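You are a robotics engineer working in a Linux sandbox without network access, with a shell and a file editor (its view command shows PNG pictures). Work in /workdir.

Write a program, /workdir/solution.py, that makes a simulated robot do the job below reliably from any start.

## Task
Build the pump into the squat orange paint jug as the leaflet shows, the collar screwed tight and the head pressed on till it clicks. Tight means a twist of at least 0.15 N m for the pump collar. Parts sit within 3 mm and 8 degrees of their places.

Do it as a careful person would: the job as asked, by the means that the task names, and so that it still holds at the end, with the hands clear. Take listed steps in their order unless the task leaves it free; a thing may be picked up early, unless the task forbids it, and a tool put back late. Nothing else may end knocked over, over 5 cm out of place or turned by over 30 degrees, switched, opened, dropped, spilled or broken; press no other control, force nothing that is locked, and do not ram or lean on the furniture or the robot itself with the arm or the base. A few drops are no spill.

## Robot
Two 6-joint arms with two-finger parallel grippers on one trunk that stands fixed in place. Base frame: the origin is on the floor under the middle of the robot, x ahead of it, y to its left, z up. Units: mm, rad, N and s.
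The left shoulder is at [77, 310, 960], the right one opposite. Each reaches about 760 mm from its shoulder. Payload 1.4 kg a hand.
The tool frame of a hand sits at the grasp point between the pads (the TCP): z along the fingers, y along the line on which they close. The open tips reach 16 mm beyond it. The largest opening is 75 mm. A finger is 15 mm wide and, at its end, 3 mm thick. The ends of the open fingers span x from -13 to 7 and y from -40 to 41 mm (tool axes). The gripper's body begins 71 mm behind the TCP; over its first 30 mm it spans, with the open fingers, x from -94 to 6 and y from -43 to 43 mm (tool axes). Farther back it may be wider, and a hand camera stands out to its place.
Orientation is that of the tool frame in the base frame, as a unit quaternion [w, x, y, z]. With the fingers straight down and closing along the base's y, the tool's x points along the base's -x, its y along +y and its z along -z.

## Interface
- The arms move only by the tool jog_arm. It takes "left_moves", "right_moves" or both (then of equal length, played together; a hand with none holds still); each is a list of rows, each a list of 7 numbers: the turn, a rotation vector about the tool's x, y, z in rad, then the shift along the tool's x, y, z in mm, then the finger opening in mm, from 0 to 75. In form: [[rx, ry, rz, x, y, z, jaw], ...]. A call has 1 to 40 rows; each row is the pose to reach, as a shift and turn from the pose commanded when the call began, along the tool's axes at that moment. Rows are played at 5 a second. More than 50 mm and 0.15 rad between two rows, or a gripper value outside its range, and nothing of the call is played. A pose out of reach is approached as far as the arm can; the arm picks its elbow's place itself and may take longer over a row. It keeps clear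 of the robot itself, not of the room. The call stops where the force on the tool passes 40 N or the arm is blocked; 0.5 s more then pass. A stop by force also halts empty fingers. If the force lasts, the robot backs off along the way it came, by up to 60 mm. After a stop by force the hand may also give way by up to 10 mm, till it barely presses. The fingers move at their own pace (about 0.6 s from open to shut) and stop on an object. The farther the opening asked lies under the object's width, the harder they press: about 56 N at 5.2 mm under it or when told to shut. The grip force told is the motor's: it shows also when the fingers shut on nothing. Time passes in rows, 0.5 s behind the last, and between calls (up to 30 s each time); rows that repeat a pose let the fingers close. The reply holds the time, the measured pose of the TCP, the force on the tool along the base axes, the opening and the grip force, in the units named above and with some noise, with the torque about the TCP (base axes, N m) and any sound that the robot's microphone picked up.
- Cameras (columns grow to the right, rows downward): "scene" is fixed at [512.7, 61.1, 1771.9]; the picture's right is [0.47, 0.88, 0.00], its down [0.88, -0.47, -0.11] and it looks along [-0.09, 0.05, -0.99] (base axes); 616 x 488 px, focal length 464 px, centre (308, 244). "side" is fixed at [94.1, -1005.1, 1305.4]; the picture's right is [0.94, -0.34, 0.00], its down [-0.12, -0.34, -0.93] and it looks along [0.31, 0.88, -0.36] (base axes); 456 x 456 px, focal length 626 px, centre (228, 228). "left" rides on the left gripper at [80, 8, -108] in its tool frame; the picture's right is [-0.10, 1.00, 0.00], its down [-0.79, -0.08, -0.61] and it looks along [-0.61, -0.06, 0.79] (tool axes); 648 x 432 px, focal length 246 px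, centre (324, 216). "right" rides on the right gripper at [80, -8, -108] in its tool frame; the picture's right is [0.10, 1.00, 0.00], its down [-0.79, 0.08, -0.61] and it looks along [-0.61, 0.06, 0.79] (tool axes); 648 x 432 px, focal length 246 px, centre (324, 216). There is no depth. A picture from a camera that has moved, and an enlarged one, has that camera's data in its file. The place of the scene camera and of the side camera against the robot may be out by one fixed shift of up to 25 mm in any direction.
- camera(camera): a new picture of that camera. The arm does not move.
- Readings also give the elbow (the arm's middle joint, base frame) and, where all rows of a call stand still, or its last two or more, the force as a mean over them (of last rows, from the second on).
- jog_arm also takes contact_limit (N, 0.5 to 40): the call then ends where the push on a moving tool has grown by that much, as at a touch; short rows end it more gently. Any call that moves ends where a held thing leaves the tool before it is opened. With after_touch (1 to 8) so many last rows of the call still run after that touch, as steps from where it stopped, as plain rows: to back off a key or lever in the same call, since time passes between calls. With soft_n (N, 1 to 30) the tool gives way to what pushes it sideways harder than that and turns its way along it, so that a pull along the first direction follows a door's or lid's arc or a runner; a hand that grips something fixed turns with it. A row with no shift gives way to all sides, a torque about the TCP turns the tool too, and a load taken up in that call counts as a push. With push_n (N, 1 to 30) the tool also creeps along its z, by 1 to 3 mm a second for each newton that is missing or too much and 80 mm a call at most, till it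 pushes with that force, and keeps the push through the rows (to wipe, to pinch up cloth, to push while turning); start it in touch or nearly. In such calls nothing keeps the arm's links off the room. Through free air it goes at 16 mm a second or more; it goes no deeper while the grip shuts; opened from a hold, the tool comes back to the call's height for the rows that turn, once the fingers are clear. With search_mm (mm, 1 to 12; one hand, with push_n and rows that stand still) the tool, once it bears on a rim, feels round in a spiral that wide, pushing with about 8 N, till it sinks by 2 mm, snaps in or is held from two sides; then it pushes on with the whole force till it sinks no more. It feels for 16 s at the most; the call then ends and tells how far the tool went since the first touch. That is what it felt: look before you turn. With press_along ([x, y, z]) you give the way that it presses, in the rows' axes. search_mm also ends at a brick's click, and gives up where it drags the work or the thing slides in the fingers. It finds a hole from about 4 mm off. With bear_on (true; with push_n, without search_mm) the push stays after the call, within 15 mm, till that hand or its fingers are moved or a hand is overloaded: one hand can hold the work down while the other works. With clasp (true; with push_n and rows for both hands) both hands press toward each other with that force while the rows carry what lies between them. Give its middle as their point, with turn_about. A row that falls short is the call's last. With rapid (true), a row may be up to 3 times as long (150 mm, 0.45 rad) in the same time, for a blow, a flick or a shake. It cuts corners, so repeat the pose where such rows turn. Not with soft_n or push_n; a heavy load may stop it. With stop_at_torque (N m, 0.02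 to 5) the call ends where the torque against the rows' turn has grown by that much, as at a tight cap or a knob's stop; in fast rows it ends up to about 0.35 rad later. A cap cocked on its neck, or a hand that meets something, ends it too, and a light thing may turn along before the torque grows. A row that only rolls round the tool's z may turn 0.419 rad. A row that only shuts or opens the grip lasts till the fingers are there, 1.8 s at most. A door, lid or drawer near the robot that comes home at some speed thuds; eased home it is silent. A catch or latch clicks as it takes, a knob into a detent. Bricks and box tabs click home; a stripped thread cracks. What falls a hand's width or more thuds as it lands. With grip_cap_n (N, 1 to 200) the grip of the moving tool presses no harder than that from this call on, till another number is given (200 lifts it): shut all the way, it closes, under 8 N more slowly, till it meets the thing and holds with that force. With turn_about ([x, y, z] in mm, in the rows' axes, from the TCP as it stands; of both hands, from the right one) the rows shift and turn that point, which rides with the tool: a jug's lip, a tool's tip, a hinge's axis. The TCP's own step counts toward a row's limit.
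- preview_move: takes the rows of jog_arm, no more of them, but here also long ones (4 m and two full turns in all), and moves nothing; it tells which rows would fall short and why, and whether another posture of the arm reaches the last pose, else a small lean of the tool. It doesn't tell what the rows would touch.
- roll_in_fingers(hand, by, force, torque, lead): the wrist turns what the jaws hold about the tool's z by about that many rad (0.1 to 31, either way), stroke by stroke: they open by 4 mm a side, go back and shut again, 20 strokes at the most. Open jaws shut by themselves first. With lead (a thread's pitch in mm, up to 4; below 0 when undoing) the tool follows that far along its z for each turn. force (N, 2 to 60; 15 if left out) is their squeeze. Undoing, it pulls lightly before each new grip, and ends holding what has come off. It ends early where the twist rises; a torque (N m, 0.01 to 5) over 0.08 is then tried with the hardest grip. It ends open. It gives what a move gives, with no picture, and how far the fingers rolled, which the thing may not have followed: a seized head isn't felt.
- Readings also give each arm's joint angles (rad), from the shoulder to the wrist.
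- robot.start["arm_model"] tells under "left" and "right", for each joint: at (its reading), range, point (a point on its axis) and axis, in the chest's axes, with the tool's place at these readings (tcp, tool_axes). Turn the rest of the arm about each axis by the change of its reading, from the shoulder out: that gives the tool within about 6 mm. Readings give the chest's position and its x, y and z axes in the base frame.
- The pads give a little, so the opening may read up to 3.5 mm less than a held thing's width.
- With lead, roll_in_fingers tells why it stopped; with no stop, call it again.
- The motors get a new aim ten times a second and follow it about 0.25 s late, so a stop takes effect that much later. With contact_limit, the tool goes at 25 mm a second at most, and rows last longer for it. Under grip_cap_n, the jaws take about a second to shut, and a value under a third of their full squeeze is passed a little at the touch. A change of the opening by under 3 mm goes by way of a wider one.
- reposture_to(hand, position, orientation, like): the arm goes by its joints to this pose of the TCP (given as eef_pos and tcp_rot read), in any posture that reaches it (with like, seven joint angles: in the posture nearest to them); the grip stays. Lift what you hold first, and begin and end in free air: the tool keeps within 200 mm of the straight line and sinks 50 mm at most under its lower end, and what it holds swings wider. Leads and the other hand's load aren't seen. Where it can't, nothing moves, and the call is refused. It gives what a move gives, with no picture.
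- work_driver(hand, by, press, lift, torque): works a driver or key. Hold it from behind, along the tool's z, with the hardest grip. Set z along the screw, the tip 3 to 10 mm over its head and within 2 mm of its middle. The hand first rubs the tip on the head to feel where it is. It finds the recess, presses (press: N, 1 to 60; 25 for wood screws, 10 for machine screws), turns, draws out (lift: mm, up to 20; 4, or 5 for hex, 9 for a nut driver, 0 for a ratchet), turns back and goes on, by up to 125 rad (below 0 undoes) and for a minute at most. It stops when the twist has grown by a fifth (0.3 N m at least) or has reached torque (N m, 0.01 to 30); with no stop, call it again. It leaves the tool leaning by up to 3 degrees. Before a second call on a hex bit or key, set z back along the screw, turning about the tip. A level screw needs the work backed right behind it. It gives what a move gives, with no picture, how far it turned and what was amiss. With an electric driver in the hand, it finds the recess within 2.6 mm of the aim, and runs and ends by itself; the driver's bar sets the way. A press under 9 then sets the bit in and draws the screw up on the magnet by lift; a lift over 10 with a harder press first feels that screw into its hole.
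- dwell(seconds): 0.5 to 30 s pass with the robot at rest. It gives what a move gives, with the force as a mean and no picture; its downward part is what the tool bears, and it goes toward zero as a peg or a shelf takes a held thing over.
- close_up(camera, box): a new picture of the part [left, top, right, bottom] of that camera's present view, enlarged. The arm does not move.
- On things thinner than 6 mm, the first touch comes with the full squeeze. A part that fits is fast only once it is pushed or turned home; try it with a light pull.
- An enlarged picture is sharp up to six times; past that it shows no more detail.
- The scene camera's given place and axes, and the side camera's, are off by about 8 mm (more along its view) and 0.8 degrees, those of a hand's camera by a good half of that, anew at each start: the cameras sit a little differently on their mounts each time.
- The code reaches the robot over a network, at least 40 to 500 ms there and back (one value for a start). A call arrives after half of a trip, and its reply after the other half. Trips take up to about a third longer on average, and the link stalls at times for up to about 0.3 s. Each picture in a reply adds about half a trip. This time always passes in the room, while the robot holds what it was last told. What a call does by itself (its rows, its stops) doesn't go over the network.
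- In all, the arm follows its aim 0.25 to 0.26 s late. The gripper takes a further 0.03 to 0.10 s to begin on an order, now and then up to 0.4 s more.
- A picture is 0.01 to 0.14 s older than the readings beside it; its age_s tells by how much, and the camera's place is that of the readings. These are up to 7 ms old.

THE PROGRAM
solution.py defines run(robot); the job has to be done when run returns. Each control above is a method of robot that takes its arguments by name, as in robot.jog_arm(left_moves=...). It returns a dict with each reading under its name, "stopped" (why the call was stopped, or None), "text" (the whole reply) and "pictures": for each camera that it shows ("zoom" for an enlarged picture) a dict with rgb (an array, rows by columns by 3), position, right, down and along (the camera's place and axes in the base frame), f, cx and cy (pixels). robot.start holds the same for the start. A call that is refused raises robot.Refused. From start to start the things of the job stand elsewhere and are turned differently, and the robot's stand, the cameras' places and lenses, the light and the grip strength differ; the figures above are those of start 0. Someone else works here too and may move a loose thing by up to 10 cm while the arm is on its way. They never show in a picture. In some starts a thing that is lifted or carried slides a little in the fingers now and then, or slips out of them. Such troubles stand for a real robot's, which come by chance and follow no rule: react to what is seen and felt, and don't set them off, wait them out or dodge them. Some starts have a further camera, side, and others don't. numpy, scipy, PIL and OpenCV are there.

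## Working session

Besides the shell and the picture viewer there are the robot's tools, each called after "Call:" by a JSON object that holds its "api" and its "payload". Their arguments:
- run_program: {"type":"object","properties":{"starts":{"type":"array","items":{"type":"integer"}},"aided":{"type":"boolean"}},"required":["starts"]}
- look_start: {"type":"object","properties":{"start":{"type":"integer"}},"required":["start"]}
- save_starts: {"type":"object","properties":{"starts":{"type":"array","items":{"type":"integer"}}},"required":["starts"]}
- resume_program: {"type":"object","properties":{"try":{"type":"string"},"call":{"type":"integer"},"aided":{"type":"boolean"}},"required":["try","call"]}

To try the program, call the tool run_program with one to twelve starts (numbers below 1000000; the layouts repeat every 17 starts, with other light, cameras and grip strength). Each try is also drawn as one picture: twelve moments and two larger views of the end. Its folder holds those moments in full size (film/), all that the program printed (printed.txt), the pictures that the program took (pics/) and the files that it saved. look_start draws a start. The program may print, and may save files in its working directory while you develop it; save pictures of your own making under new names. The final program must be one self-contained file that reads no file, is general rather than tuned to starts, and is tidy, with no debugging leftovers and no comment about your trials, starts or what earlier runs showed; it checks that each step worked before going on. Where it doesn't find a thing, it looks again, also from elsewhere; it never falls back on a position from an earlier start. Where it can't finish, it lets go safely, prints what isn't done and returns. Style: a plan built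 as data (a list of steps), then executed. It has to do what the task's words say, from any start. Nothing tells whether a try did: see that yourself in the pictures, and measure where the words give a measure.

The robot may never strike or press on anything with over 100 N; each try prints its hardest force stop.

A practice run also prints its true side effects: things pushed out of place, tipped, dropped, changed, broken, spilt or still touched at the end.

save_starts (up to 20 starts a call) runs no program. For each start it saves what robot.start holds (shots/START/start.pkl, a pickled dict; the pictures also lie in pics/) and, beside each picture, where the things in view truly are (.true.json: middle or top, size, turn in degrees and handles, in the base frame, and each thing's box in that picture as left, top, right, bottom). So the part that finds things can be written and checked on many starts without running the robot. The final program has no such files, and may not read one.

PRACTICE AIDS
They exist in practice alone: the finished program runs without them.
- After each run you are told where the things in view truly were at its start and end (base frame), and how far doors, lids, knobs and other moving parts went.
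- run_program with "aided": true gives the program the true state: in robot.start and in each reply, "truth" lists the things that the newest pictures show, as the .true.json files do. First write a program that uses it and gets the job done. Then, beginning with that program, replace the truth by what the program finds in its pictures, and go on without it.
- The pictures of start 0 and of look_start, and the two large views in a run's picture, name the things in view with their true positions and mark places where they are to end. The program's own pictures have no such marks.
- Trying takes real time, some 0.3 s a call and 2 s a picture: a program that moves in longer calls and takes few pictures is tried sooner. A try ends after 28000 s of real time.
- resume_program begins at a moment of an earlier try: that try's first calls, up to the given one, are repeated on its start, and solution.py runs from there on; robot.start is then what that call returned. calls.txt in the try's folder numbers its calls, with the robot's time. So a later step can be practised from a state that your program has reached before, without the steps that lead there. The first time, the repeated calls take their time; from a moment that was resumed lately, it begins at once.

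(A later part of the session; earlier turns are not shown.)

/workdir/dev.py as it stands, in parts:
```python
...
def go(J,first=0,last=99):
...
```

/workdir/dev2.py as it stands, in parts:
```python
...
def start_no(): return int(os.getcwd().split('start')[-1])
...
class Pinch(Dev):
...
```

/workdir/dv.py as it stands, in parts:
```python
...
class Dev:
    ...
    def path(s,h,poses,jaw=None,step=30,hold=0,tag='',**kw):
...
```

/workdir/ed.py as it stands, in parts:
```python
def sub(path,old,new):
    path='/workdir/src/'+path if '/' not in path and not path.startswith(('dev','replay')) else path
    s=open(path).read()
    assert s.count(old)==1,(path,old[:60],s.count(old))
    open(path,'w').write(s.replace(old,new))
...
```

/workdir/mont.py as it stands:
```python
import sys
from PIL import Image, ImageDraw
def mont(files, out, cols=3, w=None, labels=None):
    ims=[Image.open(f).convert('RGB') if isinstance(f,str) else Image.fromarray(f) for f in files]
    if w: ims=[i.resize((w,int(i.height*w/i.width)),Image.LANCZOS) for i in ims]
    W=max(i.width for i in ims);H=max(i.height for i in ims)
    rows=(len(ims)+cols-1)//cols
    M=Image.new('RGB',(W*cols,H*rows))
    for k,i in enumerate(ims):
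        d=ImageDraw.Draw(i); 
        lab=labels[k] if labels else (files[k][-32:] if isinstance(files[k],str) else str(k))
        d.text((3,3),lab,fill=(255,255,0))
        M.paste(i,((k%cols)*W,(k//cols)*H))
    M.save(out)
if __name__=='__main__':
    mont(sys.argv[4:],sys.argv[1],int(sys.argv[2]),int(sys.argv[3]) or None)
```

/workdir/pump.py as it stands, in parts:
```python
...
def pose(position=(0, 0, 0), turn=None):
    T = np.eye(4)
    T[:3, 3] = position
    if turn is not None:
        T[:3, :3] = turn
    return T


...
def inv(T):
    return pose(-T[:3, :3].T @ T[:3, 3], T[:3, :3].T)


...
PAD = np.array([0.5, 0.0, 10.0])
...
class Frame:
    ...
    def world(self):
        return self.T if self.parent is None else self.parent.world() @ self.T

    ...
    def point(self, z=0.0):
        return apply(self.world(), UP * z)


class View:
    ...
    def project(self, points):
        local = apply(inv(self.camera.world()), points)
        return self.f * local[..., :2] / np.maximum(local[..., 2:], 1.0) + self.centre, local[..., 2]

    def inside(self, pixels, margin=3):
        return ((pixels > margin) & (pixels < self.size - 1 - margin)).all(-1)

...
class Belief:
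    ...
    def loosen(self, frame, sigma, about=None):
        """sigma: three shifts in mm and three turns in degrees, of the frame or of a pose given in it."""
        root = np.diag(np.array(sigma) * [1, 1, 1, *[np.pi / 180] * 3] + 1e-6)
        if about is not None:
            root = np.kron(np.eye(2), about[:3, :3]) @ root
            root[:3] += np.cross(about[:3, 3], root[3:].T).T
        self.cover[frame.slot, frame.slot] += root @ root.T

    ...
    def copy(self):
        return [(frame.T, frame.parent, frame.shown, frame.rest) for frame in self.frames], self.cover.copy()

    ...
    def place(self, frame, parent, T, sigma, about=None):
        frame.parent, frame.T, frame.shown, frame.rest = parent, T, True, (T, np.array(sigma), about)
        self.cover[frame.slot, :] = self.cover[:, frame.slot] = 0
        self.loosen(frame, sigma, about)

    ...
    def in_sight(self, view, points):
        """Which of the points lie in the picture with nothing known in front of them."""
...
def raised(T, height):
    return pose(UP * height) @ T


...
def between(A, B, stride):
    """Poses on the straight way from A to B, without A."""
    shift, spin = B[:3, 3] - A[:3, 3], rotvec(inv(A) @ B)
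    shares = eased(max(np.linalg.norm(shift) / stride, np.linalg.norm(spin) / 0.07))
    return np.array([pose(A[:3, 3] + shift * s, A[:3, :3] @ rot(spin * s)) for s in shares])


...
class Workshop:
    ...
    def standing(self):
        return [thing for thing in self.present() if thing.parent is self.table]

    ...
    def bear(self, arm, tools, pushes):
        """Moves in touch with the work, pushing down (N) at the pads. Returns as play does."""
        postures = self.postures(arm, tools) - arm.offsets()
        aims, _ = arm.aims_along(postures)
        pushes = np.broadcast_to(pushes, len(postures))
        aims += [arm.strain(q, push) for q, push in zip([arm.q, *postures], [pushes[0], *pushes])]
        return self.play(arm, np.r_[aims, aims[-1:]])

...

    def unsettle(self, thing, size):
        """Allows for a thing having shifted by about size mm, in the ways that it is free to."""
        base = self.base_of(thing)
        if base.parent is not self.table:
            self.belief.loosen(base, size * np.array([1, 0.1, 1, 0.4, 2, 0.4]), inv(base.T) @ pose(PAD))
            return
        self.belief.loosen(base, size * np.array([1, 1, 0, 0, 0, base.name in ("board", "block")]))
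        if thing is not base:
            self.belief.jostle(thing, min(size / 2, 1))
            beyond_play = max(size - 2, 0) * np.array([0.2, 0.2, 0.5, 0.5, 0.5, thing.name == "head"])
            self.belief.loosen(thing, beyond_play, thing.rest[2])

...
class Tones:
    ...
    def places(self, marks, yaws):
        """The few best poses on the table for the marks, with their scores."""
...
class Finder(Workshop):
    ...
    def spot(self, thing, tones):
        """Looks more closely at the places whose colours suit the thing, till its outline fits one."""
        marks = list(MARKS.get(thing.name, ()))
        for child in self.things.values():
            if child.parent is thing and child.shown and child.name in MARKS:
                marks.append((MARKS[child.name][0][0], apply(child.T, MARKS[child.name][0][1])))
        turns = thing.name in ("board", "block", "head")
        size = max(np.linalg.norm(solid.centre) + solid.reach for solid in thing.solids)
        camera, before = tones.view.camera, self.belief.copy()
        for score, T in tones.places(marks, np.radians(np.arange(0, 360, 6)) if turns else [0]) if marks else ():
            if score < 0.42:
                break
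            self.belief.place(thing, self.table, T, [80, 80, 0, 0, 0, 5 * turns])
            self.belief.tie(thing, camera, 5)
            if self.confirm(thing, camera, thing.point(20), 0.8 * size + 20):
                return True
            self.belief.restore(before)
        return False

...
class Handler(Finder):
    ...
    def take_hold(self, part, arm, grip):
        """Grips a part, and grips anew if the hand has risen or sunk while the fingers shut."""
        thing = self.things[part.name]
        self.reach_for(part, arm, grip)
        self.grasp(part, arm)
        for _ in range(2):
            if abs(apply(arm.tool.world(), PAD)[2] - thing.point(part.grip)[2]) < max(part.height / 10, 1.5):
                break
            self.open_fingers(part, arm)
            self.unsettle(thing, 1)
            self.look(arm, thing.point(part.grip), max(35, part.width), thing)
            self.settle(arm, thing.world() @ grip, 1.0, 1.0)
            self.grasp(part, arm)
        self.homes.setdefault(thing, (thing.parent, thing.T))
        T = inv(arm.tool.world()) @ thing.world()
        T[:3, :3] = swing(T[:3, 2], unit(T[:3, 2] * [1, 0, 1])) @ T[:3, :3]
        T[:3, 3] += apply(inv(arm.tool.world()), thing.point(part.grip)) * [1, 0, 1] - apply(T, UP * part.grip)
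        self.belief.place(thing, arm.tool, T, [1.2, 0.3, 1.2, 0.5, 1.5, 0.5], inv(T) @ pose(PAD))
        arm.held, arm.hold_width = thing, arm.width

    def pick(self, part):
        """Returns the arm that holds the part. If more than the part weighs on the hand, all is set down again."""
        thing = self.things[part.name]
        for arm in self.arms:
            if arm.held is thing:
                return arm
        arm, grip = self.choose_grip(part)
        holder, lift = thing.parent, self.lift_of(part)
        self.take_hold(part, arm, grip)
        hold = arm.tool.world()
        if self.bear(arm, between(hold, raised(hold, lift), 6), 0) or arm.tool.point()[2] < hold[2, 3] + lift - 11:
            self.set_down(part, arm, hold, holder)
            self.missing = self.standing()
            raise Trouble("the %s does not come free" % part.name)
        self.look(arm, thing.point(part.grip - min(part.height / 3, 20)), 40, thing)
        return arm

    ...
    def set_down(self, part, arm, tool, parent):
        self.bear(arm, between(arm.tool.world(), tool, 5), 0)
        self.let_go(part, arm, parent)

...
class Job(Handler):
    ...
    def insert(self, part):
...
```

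```bash
cd /workdir; grep -n -A200 "GRIP ball" runs/044_start4046/dev.log | cut -c1-170 | grep -v "settle" | head -95
```

```text
72:GRIP ball right lean 50 yaw 46
73-  #57 drive l 35 asked [-302.5  468.5   56.3] err [-1.  -0.5  1.2] F [2.3 0.9 1.2] w 40.6 q3 2.1
74-  #58 drive r 20 asked [-116.4  274.5 -126.2] err [-1.8 -1.1 -1.7] F [-0.4 -0.1  1.5] w 43.9 q3 1.8
75-p025 #59 right f245 0.7s dtool [-3.1 -0.6 -4.8] ball:15/0.92 spring:51/0.88 piston:29/0.93 board:313/0.97 rightF:71/0.99 rightF:74/0.98
76-  #60 drive r 7 asked [  6.5   3.8 -24.2] err [-2.7  0.6  0.1] F [-1.3 -0.5  1. ] w 28.0 q3 1.7
78-p026 #62 right f655 0.8s dtool [-2.5  1.4  0.3] ball:41/0.95 spring:234/0.85 piston:73/0.87 board:529/0.85 rightF:103/0.87 rightF:116/0.97
79-  #63 drive r 6 asked [  3.1  -0.9 -16.1] err [1.4 0.3 1.6] F [-1.9 -1.2  1.6] w 28.0 q3 1.7
81-p027 #64 right f822 0.8s dtool [ 1.1  0.7 -0.2] ball:52/0.95 spring:249/0.88 piston:76/0.93 board:418/0.80 rightF:145/0.93 rightF:162/0.95
83-  #67 jaws r 0 -> 13.1 F [-0.4 -1.   0.6] grip 14.8
84-  #68 bear r 10 push 0 asked [ 0.  0. 40.] err [ -5.   -6.4 -12.5] F [-0.1  0.  -2.9] T10 [ 0.  -0.2  0. ] w 13.1
85-  #69 bear r 9 push 0 asked [  5.    6.4 -27.5] err [-1.  -1.3 -1. ] F [-1.  -0.5  1.2] T10 [-0.6  0.  -0.4] w 12.6
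86-  #70 jaws r 28 -> 27.4 F [-0.9 -1.   1. ] grip 0.1
87-  #71 drive r 9 asked [-0.  -0.  35.5] err [ 0.9  0.  -0.4] F [ 1.6  2.1 -1.9] w 27.4 q3 1.7
88-TROUBLE call 71 pic 28 Trouble('the ball does not come free')
89-p028 #72 scene f509 0.3s dtool jug:33/0.99 barrel:55/0.93 piston:30/0.95 collar:60/0.93 ring:34/0.94 head:41/0.95 board:110/0.94 block:53/0.99
90-p029 #73 scene f1842 0.6s dtool jug:119/0.94 barrel:171/0.92 ring:36/0.96 board:23/0.96
91-SPOT jug scene True [610.4 -72.5 739. ] yaw -0 None
92-p030 #74 scene f509 0.3s dtool jug:33/0.99 barrel:55/0.93 piston:28/0.96 collar:60/0.93 ring:34/0.93 head:41/0.95 board:110/0.94 block:53/0.99
93-p031 #75 scene f3048 0.7s dtool collar:323/0.94 ring:129/0.95 head:95/0.98 block:234/0.95
94-SPOT collar scene True [ 440.4 -202.   739. ] yaw -0 None
95-p032 #76 scene f509 0.3s dtool jug:33/0.99 barrel:55/0.93 piston:28/0.96 collar:60/0.93 ring:34/0.94 head:41/0.95 board:110/0.94 block:53/0.99
96-p033 #77 scene f3070 0.7s dtool collar:237/0.92 ring:129/0.95 head:201/0.97 block:214/0.93
97-SPOT ring scene True [ 506.1 -167.7  739. ] yaw -0 None
98-p034 #78 scene f509 0.3s dtool jug:32/0.99 barrel:55/0.93 piston:28/0.96 collar:60/0.93 ring:34/0.94 head:41/0.95 board:110/0.94 block:53/0.99
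99-p035 #79 scene f2391 0.7s dtool piston:94/0.87 board:509/0.96
100-SPOT board scene True [455.9 145.1 739. ] yaw -95 None
101-p036 #80 scene f509 0.3s dtool jug:32/0.99 barrel:55/0.93 piston:29/0.96 collar:60/0.93 ring:34/0.94 head:41/0.95 board:110/0.94 block:53/0.99
102-p037 #81 scene f3048 0.7s dtool collar:117/0.98 ring:129/0.94 head:234/0.97 block:336/0.96
103-SPOT block scene True [ 529.8 -253.3  739.1] yaw -94 None
104:GRIP ball right lean 50 yaw 45
105-  #82 drive r 4 asked [ -9.5 -11.1  14.6] err [-1.  -1.5 -1. ] F [ 2.4  1.9 -1.4] w 44.1 q3 1.8
106-p038 #83 right f245 0.7s dtool [ 2.3 -0.2  0.4] jug:25/0.99 ball:14/0.91 spring:57/0.95 piston:43/0.96 board:321/0.98 rightF:71/0.95 rightF:74/0.96
107-  #84 drive r 8 asked [ -2.6   0.8 -30.1] err [-0.  -0.   0.7] F [-0.3 -0.6  1.1] w 28.8 q3 1.8
109-p039 #85 right f647 0.7s dtool [ 0.2 -1.   0.2] ball:39/0.42 spring:234/0.91 piston:77/0.93 board:542/0.86 rightF:113/0.85 rightF:127/0.94
110-p040 #85 right f647 0.6s dtool [-0.1 -0.3  0.3] ball:51/0.67 spring:234/0.91 piston:77/0.92 board:535/0.87 rightF:113/0.85 rightF:127/0.94
111-p041 #85 right f647 0.6s dtool [-0.1 -0.3  0.4] ball:48/0.76 spring:233/0.91 piston:77/0.92 board:535/0.87 rightF:113/0.85 rightF:127/0.94
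112-p042 #85 right f647 0.6s dtool [ 0.1 -0.1 -0.1] ball:49/0.68 spring:235/0.89 piston:77/0.92 board:529/0.87 rightF:113/0.85 rightF:127/0.94
114-p043 #87 right f833 0.7s dtool [ 0.1  0.5 -0. ] ball:59/0.34 spring:261/0.89 piston:84/0.92 board:425/0.81 rightF:149/0.89 rightF:165/0.92
115-p044 #87 right f833 0.6s dtool [-0.6 -0.4  0.1] ball:53/0.68 spring:259/0.89 piston:85/0.89 board:419/0.89 rightF:149/0.89 rightF:165/0.92
116-p045 #87 right f833 0.6s dtool [-0.8 -0.6  0.1] ball:54/0.66 spring:259/0.89 piston:85/0.89 board:418/0.89 rightF:149/0.89 rightF:165/0.92
117-p046 #87 right f833 0.6s dtool [ 0. -0.  0.] ball:52/0.56 spring:261/0.89 piston:85/0.89 board:418/0.89 rightF:149/0.90 rightF:165/0.92
119-  #90 jaws r 0 -> 0.1 F [-0.1  0.  -0.5] grip 15.8
120-TROUBLE call 90 pic 47 Trouble('the fingers closed to 0.1 mm on the ball')
121-  #91 jaws r 14.1 -> 13.9 F [0.3 0.  0.2] grip 0.1
122-  #92 bear r 8 push 0 asked [ 0.  0. 30.] err [ 1.3 -0.3 -0.2] F [-0.6 -0.7 -1.8] T10 [-0.2 -0.1  0.1] w 13.9
123:GRIP ball right lean 50 yaw 45
124-  #93 drive r 4 asked [-1.6  0.5 16.1] err [-0.6 -0.9 -0.1] F [ 0.9  2.4 -0.6] w 43.8 q3 1.8
125-p047 #94 right f245 0.7s dtool [ 0.3 -0.5  0.1] jug:15/1.00 ball:18/0.74 spring:57/0.94 piston:40/0.97 board:321/0.98 rightF:71/1.00 rightF:74/0.97
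126-p048 #94 right f245 0.5s dtool [ 1.5 -0.1 -0.4] jug:15/1.00 ball:14/0.81 spring:57/0.94 piston:40/0.97 board:319/0.98 rightF:71/1.00 rightF:74/0.97
127-p049 #94 right f245 0.5s dtool [ 2.4 -0.1 -0.4] jug:15/1.00 ball:19/0.82 spring:57/0.94 piston:40/0.97 board:319/0.98 rightF:71/1.00 rightF:74/0.97
128-p050 #94 right f245 0.7s dtool [ 0.3 -0.2 -0. ] jug:15/1.00 ball:19/0.82 spring:57/0.94 piston:40/0.97 board:320/0.98 rightF:71/1.00 rightF:74/0.97
129-  #95 drive r 8 asked [  1.6   0.1 -29.4] err [-1.6 -1.7 -2.6] F [-0.5 -0.7  1.4] w 27.9 q3 1.8
131-p051 #97 right f643 0.7s dtool [-0.8 -0.2 -0.7] ball:44/0.55 spring:232/0.90 piston:76/0.93 board:558/0.87 rightF:115/0.86 rightF:128/0.93
132-p052 #97 right f643 0.7s dtool [-0.1  0.2 -0.3] ball:42/0.72 spring:233/0.91 piston:76/0.93 board:556/0.87 rightF:115/0.86 rightF:128/0.93
133-p053 #97 right f643 0.6s dtool [ 0.   0.1 -0.3] ball:46/0.66 spring:233/0.91 piston:76/0.93 board:548/0.87 rightF:115/0.85 rightF:128/0.93
134-p054 #97 right f643 0.9s dtool [-0.1  0.1  0. ] ball:44/0.69 spring:231/0.91 piston:76/0.94 board:548/0.87 rightF:115/0.85 rightF:128/0.94
135-TROUBLE call 97 pic 55 Lost('it has lost the ball')
136-  #98 bear r 5 push 0 asked [ 0.  0. 10.] err [ 0.1  0.3 -1.1] F [-1.1 -0.3 -1.9] T10 [ 0.3 -0.7  0. ] w 27.9
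137-p055 #99 scene f509 0.3s dtool jug:32/0.99 barrel:55/0.94 spring:6/0.91 piston:37/0.97 collar:60/0.93 ring:34/0.93 head:41/0.95 board:117/0.93 block:53/0.99
138-p056 #100 scene f2391 0.6s dtool spring:14/0.58 piston:118/0.92 board:533/0.96
139-SPOT board scene True [455.3 144.6 739.5] yaw -95 None
140:GRIP ball right lean 50 yaw 45
141-  #101 drive r 4 asked [-0.5 -0.9 21.5] err [0.5 0.6 0.6] F [ 0.7 -0.5 -1.7] w 43.7 q3 1.8
142-p057 #102 right f245 0.6s dtool [-0.4  0.1 -0.2] ball:18/0.66 spring:57/0.96 piston:42/0.98 board:320/0.98 rightF:71/0.99 rightF:74/0.98
143-p058 #102 right f245 0.5s dtool [-0.1  0.1 -0.2] ball:14/0.84 spring:57/0.96 piston:42/0.98 board:320/0.98 rightF:71/0.99 rightF:74/0.98
144-p059 #102 right f245 0.5s dtool [ 0.1  0.1 -0.2] ball:19/0.96 spring:57/0.96 piston:42/0.98 board:320/0.98 rightF:71/0.99 rightF:74/0.98
145-  #103 drive r 8 asked [  3.6   4.6 -26.4] err [-0.5 -0.3 -0.8] F [-1.6 -2.4  0.8] w 28.9 q3 1.8
147-p060 #104 right f655 0.8s dtool [ 0. -1.  1.] ball:42/0.95 spring:234/0.90 piston:89/0.91 board:523/0.89 rightF:118/0.86 rightF:130/0.92
148-  #105 drive r 6 asked [  5.5   7.5 -14.6] err [-0.5 -0.3  0.9] F [-1.7 -2.2  1.1] w 28.9 q3 1.6
150-p061 #106 right f837 0.7s dtool [ 0.8 -0.2 -0. ] ball:56/0.92 spring:249/0.87 piston:86/0.90 board:348/0.85 rightF:149/0.83 rightF:167/0.86
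152-  #108 jaws r 0 -> 12.8 F [-1.2 -2.   0.2] grip 11.4
153-  #109 bear r 10 push 0 asked [ 0.  0. 40.] err [ 0.  -0.8 -1.2] F [ 0.3 -0.6 -2.1] T10 [ 0.2 -0.4  0. ] w 12.8
154-p062 #110 right f726 0.7s dtool [-0.8  0.5 -0.8] held [-0.4 -0.2  0.7  0.  -0.1 -0. ] ball:44/0.95 spring:253/0.88 piston:171/0.92 board:346/0.92 rightF:141/0.94 righ
155-  #111 drive r 25 asked [ 178.  -185.4  119.5] err [ 1.6 -0.3  1.9] F [-0.2 -0.3  0.7] w 12.8 q3 1.3
156-p063 #112 right f245 0.6s dtool [-1.9  4.3  5. ] held [-0.7  0.1  1.4 -0.  -0.4  0. ] jug:60/0.95 barrel:150/0.92 ball:14/0.90 rightF:69/0.99 rightF:56/0.98
157-  #113 drive l 25 asked [ 211.5 -348.4  -32.8] err [ 2.2 -1.6  1. ] F [-0.7  1.5 -0.2] w 74.8 q3 1.2
158-p064 #114 left f245 0.6s dtool [1.3 6.1 3.8] held [-1.1  0.1  1.8 -0.  -0.5  0. ] jug:89/0.98 barrel:58/0.89 ball:6/0.98 collar:71/0.93 ring:34/0.93 head:45/0.89 bloc
159-p065 #115 left f1283 0.7s dtool [-0.5 -0.6  0.1] held [-0.4  0.   0.6 -0.  -0.2  0. ] jug:146/0.89 barrel:311/0.93 ball:26/0.90 leftF:128/0.89 rightF:82/0.98
160-  #116 drive r 7 asked [ -0.8  -5.  -22.6] err [ 0.3  0.6 -1. ] F [-0.5 -0.4  0.9] w 12.8 q3 1.4
162-p066 #117 left f1473 0.7s dtool [-0.1 -0.3  0.3] held [-0.5  0.   0.2 -0.  -0.2  0. ] jug:183/0.87 barrel:339/0.93 ball:28/0.80 leftF:64/0.95 rightF:94/1.00
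163-p067 #118 right f936 0.7s dtool [ 0.8 -0.4 -0.4] held [ 0.2  0.  -0.  -0.   0.1  0. ] jug:110/0.80 barrel:507/0.94 ball:53/0.96 rightF:120/0.95 rightF:92/0.96
165-p068 #120 left f1473 0.7s dtool [-0.1 -0.4  0.1] held [ 0.2 -0.  -0.4  0.   0.1 -0. ] jug:183/0.87 barrel:349/0.94 ball:28/0.74 leftF:64/0.96 rightF:95/1.00
166-p069 #120 left f1473 0.7s dtool [ 0.7  0.1 -1. ] held [ 0.2 -0.  -0.3  0.   0.1 -0. ] jug:183/0.94 barrel:350/0.95 ball:28/0.77 leftF:64/0.96 rightF:95/1.00
167-p070 #120 left f1473 0.6s dtool [ 1.7 -0.9 -1.5] held [ 0.2 -0.1 -0.1  0.1  0.1 -0. ] jug:183/0.95 barrel:349/0.95 ball:27/0.82 leftF:64/0.96 rightF:95/1.00
168-p071 #120 left f1473 0.6s dtool [-0.  -0.2  0.1] held [ 0. -0.  0.  0.  0. -0.] jug:183/0.88 barrel:349/0.95 ball:28/0.77 leftF:64/0.96 rightF:95/1.00
169-p072 #121 right f947 0.6s dtool [ 0.6 -0.3  0. ] held [ 0.1  0.  -0.1 -0.   0.1  0. ] jug:109/0.80 barrel:512/0.95 ball:52/0.98 rightF:115/0.96 rightF:89/0.96
170-LINED ball 0 pics 7 off [-0.4 -0.3  4.5] tilt 0.9
171-  #122 DIP ball 153.9 -3.4 -> 151.3 moved [-0.3  0.1 -2.7] dq [-0.1  5.9 -3.2  3.5 -1.   0.9] F [-3.  -1.3  1.6]
172-  #123 jaws r 28 -> 27.8 F [-2.5 -1.  -0.4] grip 0.1
173-  #124 drive r 8 asked [-0.  -0.  31.5] err [-0.5 -0.5 -1.7] F [-0.5 -0.1 -1.5] w 27.8 q3 1.3
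174-p073 #125 left f1473 0.6s dtool [-0.  -0.  -0.1] jug:125/0.91 barrel:352/0.97 ball:54/0.30 leftF:76/0.92
175-p074 #126 left f1473 0.6s dtool [-0.  -0.1  0. ] jug:194/0.94 barrel:380/0.95 leftF:52/0.96
176-STATE ball world [610.5 -71.9 814.1] in jug [ 0. -0. 74.] tilt 0.0 yaw -119 truth None None None None jug None None
177-SAVED 2 at call 126
178-DONE 2 call 126 t 254.0 real 474
```

```bash
cd /workdir; grep -n -B14 -A12 "TROUBLE" runs/044_start4029/dev.log | cut -c1-170; grep -n -A12 "INJECT" runs/044_start4029/dev.log runs/044_start4041/dev.log | cut -c1-200
```

```text
112-  #102 drive r 25 asked [ 182.6 -186.6  123.5] err [-0.7  1.1 -0.5] F [-0.3  0.2  0.4] w 12.8 q3 1.3
113-p043 #103 right f245 0.5s dtool [0.2 4.8 5.4] held [ 1.  -0.1  0.1  0.   0.1 -0.1] jug:78/0.97 barrel:125/0.90 ball:15/0.95 rightF:61/1.00 rightF:62/0.99
114-  #104 drive l 25 asked [ 217.4 -346.7  -25.1] err [ 2.2 -1.5  2. ] F [-3.3  2.1 -0.5] w 75.0 q3 1.2
115-p044 #105 left f245 0.6s dtool [0.7 6.  4.4] held [-2.1  0.1  3.  -0.  -1.1  0. ] jug:84/0.98 barrel:61/0.96 ball:7/0.81 collar:71/0.96 ring:34/0.96 head:45/0.95 bloc
116-p045 #106 left f1278 0.4s dtool [-0.  -0.5 -0. ] held [-0.2 -0.   0.2  0.  -0.1 -0. ] jug:136/0.93 barrel:326/0.96 ball:28/0.54 leftF:101/0.92 rightF:84/0.98
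117-p046 #106 left f1278 0.7s dtool [ 0.4  0.3 -0.5] held [ 0.6  0.  -0.7  0.   0.4  0. ] jug:136/0.94 barrel:330/0.96 ball:28/0.70 leftF:101/0.92 rightF:83/0.99
118-p047 #106 left f1278 0.8s dtool [ 0.4 -1.6 -0.9] held [  2.   -0.   -3.4   0.  -14.2   0.2] jug:140/0.94 barrel:324/0.96 ball:24/0.81 leftF:101/0.92 rightF:85/1.00
119-  #107 drive r 7 asked [  4.7  -5.2 -20.8] err [-1.8  1.4 -1.5] F [-4.6 -2.  -0.2] w 12.8 q3 0.6
120-  #112 settle r True calls 6 from [ 0.1  7.2 22.4] left [-0.8 -0.4 -1.3] tol 1.0 2.0
121-p048 #113 left f1473 0.7s dtool [ 0.2  1.  -0.2] held [ 0.  -0.   0.2  0.1  0.  -0. ] jug:180/0.94 barrel:341/0.95 ball:26/0.86 rightF:80/0.98 rightF:46/0.99
122-p049 #114 right f1026 0.7s dtool [ 0.5 -2.  -0.2] held [ 0.1  0.1 -0.  -0.2 -0.   0.1] jug:164/0.76 barrel:415/0.93 ball:59/0.98 rightF:113/0.95 rightF:126/0.96
123-LINED ball 0 pics 2 off [ 0.9 -0.8  2.6] tilt 0.8
124-  #115 DIP ball 152.0 -1.5 -> 147.8 moved [ 0.1  0.5 -4.2] dq [  0.6   1.   14.3 -13.3  -0.6  -1.3] F [ 1.6 -0.3  0.3]
125-  #116 jaws r 28 -> 27.8 F [0.9 0.8 0.3] grip 0.1
126:TROUBLE call 116 pic 50 Trouble("the way is out of the right arm's reach")
127-  #117 bear r 5 push 0 asked [ 0.  0. 10.] err [1.  0.  0.8] F [-3.  -1.1  0.4] T10 [-0.2 -0.1  0.1] w 27.8
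128-p050 #118 left f1473 0.6s dtool [ 0.1  0.  -0.1] jug:146/0.91 barrel:362/0.98 ball:41/0.44
129-p051 #119 left f1473 0.6s dtool [ 0.  0. -0.] jug:189/0.92 barrel:389/0.97
130-STATE ball world [612.8 -71.1 812.4] in jug [ 0. -0. 74.] tilt 0.0 yaw -119 truth None None None None jug None None
131-SAVED 2 at call 119
132-DONE 2 call 119 t 210.9 real 439
133-===== 3 put the spring on the ball
134-GRIP spring right lean 55 yaw 44
135-  #120 drive l 25 asked [-217.7  345.2   22. ] err [-1.1 -0.7 -0.9] F [2.4 0.4 0.2] w 75.0 q3 2.1
136-  #121 drive r 25 asked [-134.1  180.4  -84.9] err [ 0.7 -0.6  7.3] F [1.3 0.5 0.2] w 49.0 q3 1.6
137-p052 #122 right f245 0.6s dtool [ 0.9 -4.  -3.9] jug:45/0.46 spring:67/0.93 piston:70/0.98 board:293/0.96 rightF:64/1.00 rightF:65/0.99
138-SPOT jug right False [612.7 -71.3 738.5] yaw -0 None
runs/044_start4029/dev.log:103:INJECT sink
runs/044_start4029/dev.log-104-FREE DIP 4.5
runs/044_start4029/dev.log-105-  #89 jaws r 0 -> 13.2 F [-1.8 -2.   1.8] grip 15.9
runs/044_start4029/dev.log-106-  #90 jaws r 28 -> 28.3 F [-0.3 -1.4  1.3] grip 0.0
runs/044_start4029/dev.log-107-p041 #91 right f939 0.7s dtool [0.1 0.3 0.2] ball:54/0.99 spring:246/0.86 piston:83/0.94 board:436/0.83 rightF:182/0.97 rightF:188/0.96
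runs/044_start4029/dev.log-108-  #98 settle r True calls 7 from [-1.4 -1.1 -4.6] left [ 0.7  1.1 -0.2] tol 1.0 1.0
runs/044_start4029/dev.log-109-  #99 jaws r 0 -> 12.8 F [-0.8 -0.4  0.5] grip 12.4
runs/044_start4029/dev.log-110-  #100 bear r 10 push 0 asked [ 0.  0. 40.] err [-0.6 -1.7 -4.9] F [ 2.3  2.5 -1.3] T10 [ 0.4 -0.3 -0.3] w 12.8
runs/044_start4029/dev.log-111-p042 #101 right f803 0.7s dtool [-0.8 -0.1 -1.3] held [-0.4 -0.  -0.4  0.   0.  -0. ] ball:48/0.97 spring:254/0.90 piston:170/0.94 board:328/0.93 rightF:136/0.92 rightF:
runs/044_start4029/dev.log-112-  #102 drive r 25 asked [ 182.6 -186.6  123.5] err [-0.7  1.1 -0.5] F [-0.3  0.2  0.4] w 12.8 q3 1.3
runs/044_start4029/dev.log-113-p043 #103 right f245 0.5s dtool [0.2 4.8 5.4] held [ 1.  -0.1  0.1  0.   0.1 -0.1] jug:78/0.97 barrel:125/0.90 ball:15/0.95 rightF:61/1.00 rightF:62/0.99
runs/044_start4029/dev.log-114-  #104 drive l 25 asked [ 217.4 -346.7  -25.1] err [ 2.2 -1.5  2. ] F [-3.3  2.1 -0.5] w 75.0 q3 1.2
runs/044_start4029/dev.log-115-p044 #105 left f245 0.6s dtool [0.7 6.  4.4] held [-2.1  0.1  3.  -0.  -1.1  0. ] jug:84/0.98 barrel:61/0.96 ball:7/0.81 collar:71/0.96 ring:34/0.96 head:45/0.95 block:5
--
runs/044_start4041/dev.log:78:INJECT sink
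runs/044_start4041/dev.log-79-FREE DIP 4.5
runs/044_start4041/dev.log-80-  #55 jaws r 0 -> 13.5 F [-1.1 -1.1  2. ] grip 14.5
runs/044_start4041/dev.log-81-  #56 jaws r 28 -> 27.5 F [ 0.2 -2.4  2.2] grip 0.1
runs/044_start4041/dev.log-82-p026 #57 right f833 0.9s dtool [0.  0.5 0.2] ball:54/0.96 spring:136/0.93 piston:86/0.86 board:325/0.94 rightF:183/0.92 rightF:191/0.95
runs/044_start4041/dev.log-83-  #62 settle r True calls 5 from [ 1.   1.4 -4.7] left [ 0.5  0.5 -0.1] tol 1.0 1.0
runs/044_start4041/dev.log-84-  #63 jaws r 0 -> 13.1 F [ 0.4  0.4 -0.6] grip 8.9
runs/044_start4041/dev.log-85-  #64 bear r 10 push 0 asked [ 0.  0. 40.] err [-1.3 -1.9 -2.1] F [ 0.3  1.3 -2.1] T10 [ 0.4 -0.4  0.4] w 13.1
runs/044_start4041/dev.log-86-p027 #65 right f726 0.8s dtool [-1.2 -0.8 -0.4] held [-0.9 -0.  -0.4  0.  -0.1 -0. ] ball:46/1.00 spring:232/0.93 piston:184/0.92 board:390/0.94 rightF:138/0.90 rightF:15
runs/044_start4041/dev.log-87-  #66 drive r 23 asked [ 129.3 -184.   119.9] err [-0.8  2.7 -1.4] F [-0.1  1.1  1. ] w 13.1 q3 1.5
runs/044_start4041/dev.log-88-p028 #67 right f245 0.7s dtool [-1.1  4.2  3.5] held [-0.3  0.   0.6 -0.  -0.2  0. ] jug:59/0.98 barrel:145/0.96 ball:15/0.97 spring:24/0.97 board:91/1.01 rightF:67/0.98 
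runs/044_start4041/dev.log-89-  #68 drive l 25 asked [ 177.  -360.6  -33.8] err [ 1.6  2.  -2.2] F [-2.1  1.3 -0.3] w 74.6 q3 1.4
runs/044_start4041/dev.log-90-p029 #69 left f245 0.7s dtool [-0.   2.3  3.1] held [-0.5  0.   0.7 -0.  -0.2  0. ] jug:86/0.98 barrel:59/0.95 ball:7/0.99 collar:70/0.95 ring:34/0.99 head:35/0.93 block:
```

```bash
cd /workdir; R=runs/044_start4040; python3 mont.py v/m.png 3 520 $R/p028.jpg $R/p029.jpg $R/p032.jpg $R/p033.jpg $R/p034.jpg $R/p035.jpg; grep -n "def gap" -A10 src/a_geom.py | head -80
```

```text
159:    def gap(self, points):
160-        """Distance of each point from the solid with its holes filled."""
161-        local = apply(inv(self.T), points)
162-        rz = np.stack([np.hypot(local[..., 0], local[..., 1]), local[..., 2]], -1)
163-        low, high = np.minimum(self.rz[:-1], self.rz[1:]), np.maximum(self.rz[:-1], self.rz[1:])
164-        gaps = np.full(rz.shape[:-1], np.inf)
165-        for (_, z0), (r, z1) in zip(low, high):
166-            out, over = rz[..., 0] - r, np.maximum(z0 - rz[..., 1], rz[..., 1] - z1)
167-            gaps = np.minimum(gaps, np.hypot(out.clip(0), over.clip(0)) + np.maximum(out, over).clip(None, 0))
168-        return gaps
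169-
--
237:    def gap(self, points):
238-        return (points @ self.planes[:, :3].T + self.planes[:, 3]).max(-1)
239-
240-
241-def box(xs, ys, zs, rims=()):
242-    """A box; its rim is looked for at each of the heights in rims."""
243-    round_it = [(xs[0], ys[0]), (xs[1], ys[0]), (xs[1], ys[1]), (xs[0], ys[1])]
244-    edges = [((*round_it[i - 1], z), (*round_it[i], z)) for z in rims for i in range(4)]
245-    return Hull([(*xy, z) for xy in round_it for z in zs], edges)
246-
247-
--
272:    def gap(self, points):
273-        return np.linalg.norm(points - self.centre, axis=-1) - self.reach
274-
275-
276-class Label:
277-    """A rectangle wrapped on an upright cylinder, with its middle toward -y."""
278-
279-    def __init__(self, radius, half_angle, low, high):
280-        self.radius, self.half_angle, self.low, self.high = radius, half_angle, low, high
281-        self.centre, self.reach, self.drawn = UP * (low + high) / 2, radius + high - low, True
282-
--
297:    def gap(self, points):
298-        return np.full(points.shape[:-1], np.inf)
299-
300-
301-def passes_within(eye, points, centre, radius):
302-    d = points - eye
303-    t = np.clip(d @ (centre - eye) / (d * d).sum(1), 0, 1)
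304-    return np.linalg.norm(eye + t[:, None] * d - centre, axis=1) < radius
```

View /workdir/v/m.png

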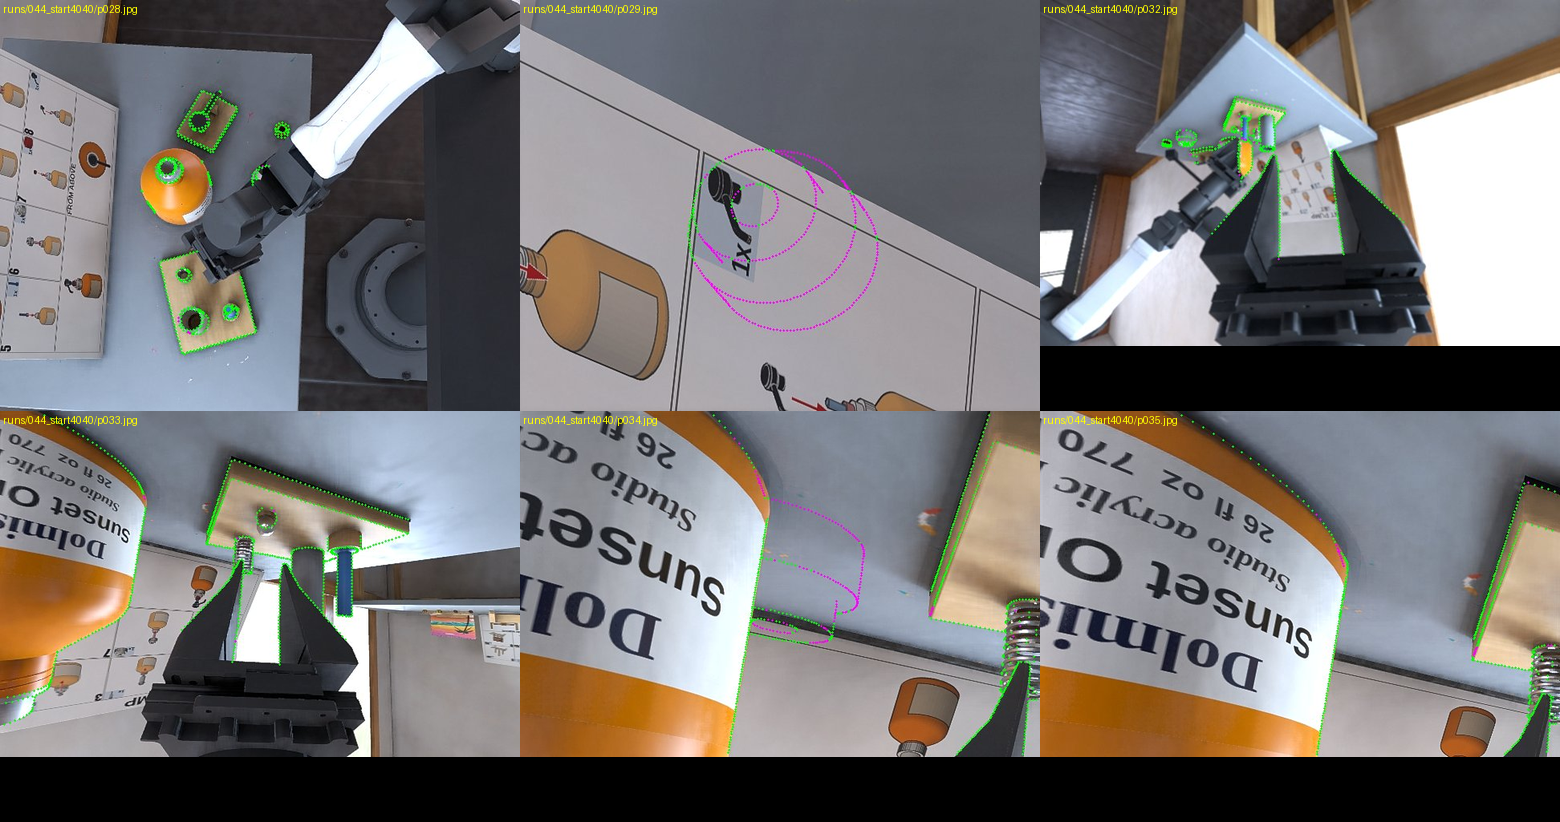

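```bash
cd /workdir; python3 - <<'E'
import re,glob,numpy as np,collections
res=collections.defaultdict(list)
for f in glob.glob('runs/0[34]*/dev.log'):
    L=open(f).read().splitlines()
    for i,l in enumerate(L):
        if l.startswith('SPOT') and ' True ' in l and L[i-1].startswith('p'):
            n,c=l.split()[1:3]
            m=re.search(r' %s:(\d+)/([\d.]+)'%n,L[i-1])
            res[n,c=='scene'].append((int(m.group(1)) if m else 0,float(m.group(2)) if m else 0,f[5:-8]))
for k,v in sorted(res.items()):
    v.sort(); print(k,len(v),[x[:2] for x in v[:4]],v[0][2],'median',v[len(v)//2][0])
E
```

```text
('block', False) 3 [(261, 0.93), (276, 0.86), (296, 0.93)] 035_start3013 median 276
('block', True) 127 [(264, 0.97), (287, 0.99), (294, 0.96), (299, 0.97)] 035_start3004 median 389
('board', False) 1 [(571, 0.92)] 043_start4044 median 571
('board', True) 132 [(398, 0.94), (420, 0.92), (422, 0.94), (447, 0.98)] 043_start4044 median 644
('collar', False) 5 [(37, 0.9), (241, 0.93), (248, 0.95), (345, 0.95)] 044_start4040 median 248
('collar', True) 129 [(221, 0.94), (280, 0.94), (288, 0.94), (290, 0.96)] 033_start1021 median 394
('jug', False) 7 [(54, 1.0), (63, 1.01), (63, 1.01), (67, 1.01)] 032_start1025 median 67
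('jug', True) 138 [(39, 0.86), (44, 1.0), (72, 1.0), (72, 1.0)] 035_start3002 median 227
('piston', False) 1 [(37, 0.76)] 035_start3004 median 37
('ring', False) 7 [(54, 0.9), (54, 0.93), (54, 0.94), (57, 0.94)] 038_start3025 median 57
('ring', True) 125 [(58, 0.95), (111, 0.95), (116, 0.96), (119, 0.95)] 038_start3021 median 161
```

```bash
cd /workdir; sed -n 60,122p src/c_sight.py; sed -n 141,200p src/c_sight.py
```

```text
            self.maps[cell] = np.array(layers) - 0.7 * np.mean(layers, 0)
        return self.maps[cell]

    def edges_near(self, pixels, normals, span):
        """Offsets and strengths of the best few edges along each normal."""
        steps = np.arange(-span - 1, span + 1.01, 0.5 if span < 8 else 1.0)
        along = np.c_[-normals[:, 1], normals[:, 0]]
        profile = 0
        for side in (-1.5, 0.0, 1.5):
            at = ((pixels + side * along)[:, None] + steps[None, :, None] * normals[:, None]).astype(np.float32)
            profile = profile + cv2.remap(self.smooth, at[..., 0], at[..., 1], cv2.INTER_CUBIC,
                                          borderMode=cv2.BORDER_REPLICATE) / 3
        pitch = steps[1] - steps[0]
        slope = np.linalg.norm(np.gradient(profile, pitch, axis=1), axis=2)
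        before, here, after = slope[:, :-2], slope[:, 1:-1], slope[:, 2:]
        peaks = np.where((here >= before) & (here > after), here, 0)
        offsets = steps[1:-1] + pitch * 0.5 * (before - after) / np.minimum(before - 2 * here + after, -1e-6)
        best = np.argsort(-peaks, axis=1)[:, :4]
        strength = np.take_along_axis(peaks, best, 1)
        return np.where(strength > 0, np.take_along_axis(offsets, best, 1), 0), strength


class Belief:
    """All frames with their joint uncertainty; pictures refine it by matching the outlines of the known shapes."""

    def __init__(self):
        self.frames = []
        self.cover = np.zeros((0, 0))
        self.random = np.random.default_rng(0)

    def add(self, name, parent, T, solids=(), sigma=None):
        frame = Frame(name, parent, T, solids)
        self.frames.append(frame)
        if sigma is not None:
            frame.slot = slice(len(self.cover), len(self.cover) + 6)
            self.cover = np.pad(self.cover, (0, 6))
            self.loosen(frame, sigma)
        return frame

    def loosen(self, frame, sigma, about=None):
        """sigma: three shifts in mm and three turns in degrees, of the frame or of a pose given in it."""
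        root = np.diag(np.array(sigma) * [1, 1, 1, *[np.pi / 180] * 3] + 1e-6)
        if about is not None:
            root = np.kron(np.eye(2), about[:3, :3]) @ root
            root[:3] += np.cross(about[:3, 3], root[3:].T).T
        self.cover[frame.slot, frame.slot] += root @ root.T

    def carry(self, frame, matrix):
        self.cover[frame.slot, :] = matrix @ self.cover[frame.slot, :]
        self.cover[:, frame.slot] = self.cover[:, frame.slot] @ matrix.T

    def root(self):
        sizes, ways = np.linalg.eigh(self.cover)
        return ways * np.sqrt(sizes.clip(0) + 1e-10)

    def copy(self):
        return [(frame.T, frame.parent, frame.shown, frame.rest) for frame in self.frames], self.cover.copy()

    def restore(self, copy):
        for frame, state in zip(self.frames, copy[0]):
            frame.T, frame.parent, frame.shown, frame.rest = state
        self.cover = copy[1].copy()

    def rates(self, frame, points, ways):
        """How far points that ride on the frame move along the given ways, for a change of each unknown."""
        J = np.zeros((len(points), len(self.cover)))
        for link in frame.chain():
            if link.slot is not None:
                W = link.world()
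                J[:, link.slot] = np.c_[ways @ W[:3, :3], np.cross(points - W[:3, 3], ways) @ W[:3, :3]]
        return J

    def tie(self, frame, camera, sigma):
        """Takes in that the camera sees the frame's origin in the believed direction, within sigma mm."""
        points = np.tile(frame.point(), (2, 1))
        across = swing(UP, unit(frame.point() - camera.point())).T[:2]
        J = self.rates(frame, points, across) - self.rates(camera, points, across)
        link = J @ self.cover
        self.cover = self.cover - link.T @ np.linalg.solve(link @ J.T + sigma ** 2 * np.eye(2), link)

    def in_sight(self, view, points):
        """Which of the points lie in the picture with nothing known in front of them."""
        pixels, depth = view.project(points)
        keep = view.inside(pixels) & (depth > 15)
        for frame in self.frames:
            if not frame.solids or not frame.present():
                continue
            back = inv(frame.world())
            eye, local = apply(back, view.camera.point()), apply(back, points)
            for solid in frame.solids:
                near = keep & passes_within(eye, local, solid.centre, solid.reach)
                if near.any():
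                    keep[near] = ~solid.hides(eye, local[near])
        return keep

    def outline(self, view, frames, gap=4.0):
        """The visible outline samples of the frames in a view."""
        eye = view.camera.point()
        found = []
        for index, frame in enumerate(frames):
            W = frame.world()
            for solid in frame.solids:
                pixel, depth = view.project(apply(W, solid.centre))
                if not solid.drawn or depth < 15:
                    continue
                if not view.inside(pixel, -2.5 * solid.reach * view.f / depth):
                    continue
                spacing = max(gap * depth / view.f, 0.4)
                points, tangents, normals = solid.outline(apply(inv(W), eye), spacing)
                ones = np.ones(len(points))
                found.append((apply(W, points), tangents @ W[:3, :3].T, normals @ W[:3, :3].T,
                              index * ones.astype(int), spacing * ones))
        if not found:
            return None
        points, tangents, normals, owner, spacing = (np.concatenate(x) for x in zip(*found))
        pixels, depth = view.project(points)
        keep = self.in_sight(view, points + 0.2 * normals)
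        if keep.sum() < 3:
            return None
        across = unit(view.project(points + 0.05 * tangents)[0] - pixels)[:, ::-1] * [1, -1]
        outward = ((view.project(points + 0.05 * normals)[0] - pixels) * across).sum(1) / 0.05
        samples = dict(points=points, pixels=pixels, normals=across, outward=outward, owner=owner, spacing=spacing,
                       scale=view.f / depth)
```

```bash
cd /workdir; python3 - <<'E'
from ed import *
sub('c_sight.py','''    def in_sight(self, view, points):
        """Which of the points lie in the picture with nothing known in front of them."""
        pixels, depth = view.project(points)
        keep = view.inside(pixels) & (depth > 15)
        for frame in self.frames:
''','''    def in_sight(self, view, points, frames=None):
        """Which of the points lie in the picture with nothing known, or none of the given frames, in front of them."""
        pixels, depth = view.project(points)
        keep = view.inside(pixels) & (depth > 15)
        for frame in self.frames if frames is None else frames:
''')
sub('f_find.py','''        camera, before = tones.view.camera, self.belief.copy()
        for score, T in tones.places(marks, np.radians(np.arange(0, 360, 6)) if turns else [0]) if marks else ():
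            if score < 0.42:
                break
''','''        camera, before = tones.view.camera, self.belief.copy()
        others = [other for other in self.standing() if other is not thing]
        for score, T in tones.places(marks, np.radians(np.arange(0, 360, 6)) if turns else [0]) if marks else ():
            if score < 0.42 or not self.belief.in_sight(tones.view, self.table.point(12) + [T[:3, 3]], others)[0]:
                continue
''')
sub('e_shop.py','''            self.belief.loosen(base, size * np.array([1, 0.1, 1, 0.4, 2, 0.4]), inv(base.T) @ pose(PAD))
            return
''','''            return self.loosen_hold(base, size * np.array([1, 0.1, 1, 0.4, 2, 0.4]))
''')
sub('e_shop.py','''    def unsettle(self, thing, size):
''','''    def loosen_hold(self, thing, sigma):
        """Allows for a held thing shifting and turning about the pads. The ball's turn neither shows nor matters."""
        self.belief.loosen(thing, np.repeat([1, thing.name != "ball"], 3) * sigma, inv(thing.T) @ pose(PAD))

    def unsettle(self, thing, size):
''')
sub('g_job.py','''        self.belief.place(thing, arm.tool, T, [1.2, 0.3, 1.2, 0.5, 1.5, 0.5], inv(T) @ pose(PAD))
''','''        self.belief.place(thing, arm.tool, T, [0] * 6)
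        self.loosen_hold(thing, [1.2, 0.3, 1.2, 0.5, 1.5, 0.5])
''')
sub('g_job.py','''        hold = arm.tool.world()
        if self.bear(arm, between(hold, raised(hold, lift), 6), 0) or arm.tool.point()[2] < hold[2, 3] + lift - 11:
            self.set_down(part, arm, hold, holder)
''','''        hold = arm.tool.world()
        stop = self.bear(arm, between(hold, raised(hold, lift), 6), 0)
        risen = arm.tool.point()[2] - hold[2, 3]
        if stop or risen < lift - 11:
            self.set_down(part, arm, raised(arm.tool.world(), -risen), holder)
''')
E
python3 build.py; awk 'length>120' pump.py; sed -n 8,30p src/c_sight.py; grep -n "def hides" -A22 src/a_geom.py | sed -n 1,30p
```

```text
    def __init__(self, name, parent, T, solids=()):
        self.name, self.parent, self.T, self.solids = name, parent, T, list(solids)
        self.slot = None
        self.shown = True
        self.rest = None

    def world(self):
        return self.T if self.parent is None else self.parent.world() @ self.T

    def chain(self):
        return [self] + ([] if self.parent is None else self.parent.chain())

    def present(self):
        return all(link.shown for link in self.chain())

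    def point(self, z=0.0):
        return apply(self.world(), UP * z)


class View:
    """A picture together with the frame of the camera that took it."""

133:    def hides(self, eye, points):
134-        """Whether the solid lies between the eye and each point."""
135-        back = inv(self.T)
136-        e = apply(back, eye)
137-        d = apply(back, points) - e
138-        (r0, z0), (r1, z1) = self.rz[:-1].T, self.rz[1:].T
139-        z1 = np.where(np.abs(z1 - z0) < 1e-3, z0 + 1e-3, z1)
140-        slope = (r1 - r0) / (z1 - z0)
141-        u, v = r0 + slope * (e[2] - z0), slope * d[:, 2:]
142-        a = (d[:, :2] ** 2).sum(1)[:, None] - v * v
143-        b = (d[:, :2] @ e[:2])[:, None] - u * v
144-        c = e[:2] @ e[:2] - u * u
145-        disc = b * b - a * c
146-        root, a = np.sqrt(np.maximum(disc, 0)), np.where(np.abs(a) < 1e-9, 1e-9, a)
147-        hit = np.zeros(len(d), bool)
148-        for t in ((-b - root) / a, (-b + root) / a):
149-            s = (e[2] + t * d[:, 2:] - z0) / (z1 - z0)
150-            hit |= ((disc > 0) & (t > 0) & (t < 1) & (s >= 0) & (s <= 1)).any(1)
151-        return hit
152-
153-    def skin(self):
154-        rz = np.concatenate([np.linspace(p, q, int(np.linalg.norm(q - p) / 15) + 1, endpoint=False)
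155-                             for p, q in zip(self.rz, self.rz[1:])])
--
203:    def hides(self, eye, points):
204-        return self.core.hides(eye, points)
205-
206-
207-class Hull:
208-    """A convex solid, of which the listed straight edges are looked for."""
```

```bash
cd /workdir; cat > solution.py <<'E'
import sys; sys.path.insert(0,'/workdir')
from dev2 import *
def run(robot):
    J=Pinch(robot)
    if start_no() in (4040,4046): J.mode='pinch'; go(J,0,3)
    else: go(J)
E
timeout 500 python3 dry.py 0 3 2>&1 | tail -5
```

```text
0 jug+turn [ 556.2 -111.2] ok 29s []
1 ring [ 439.2 -231.1] ok 29s []
2   ok 29s []
```

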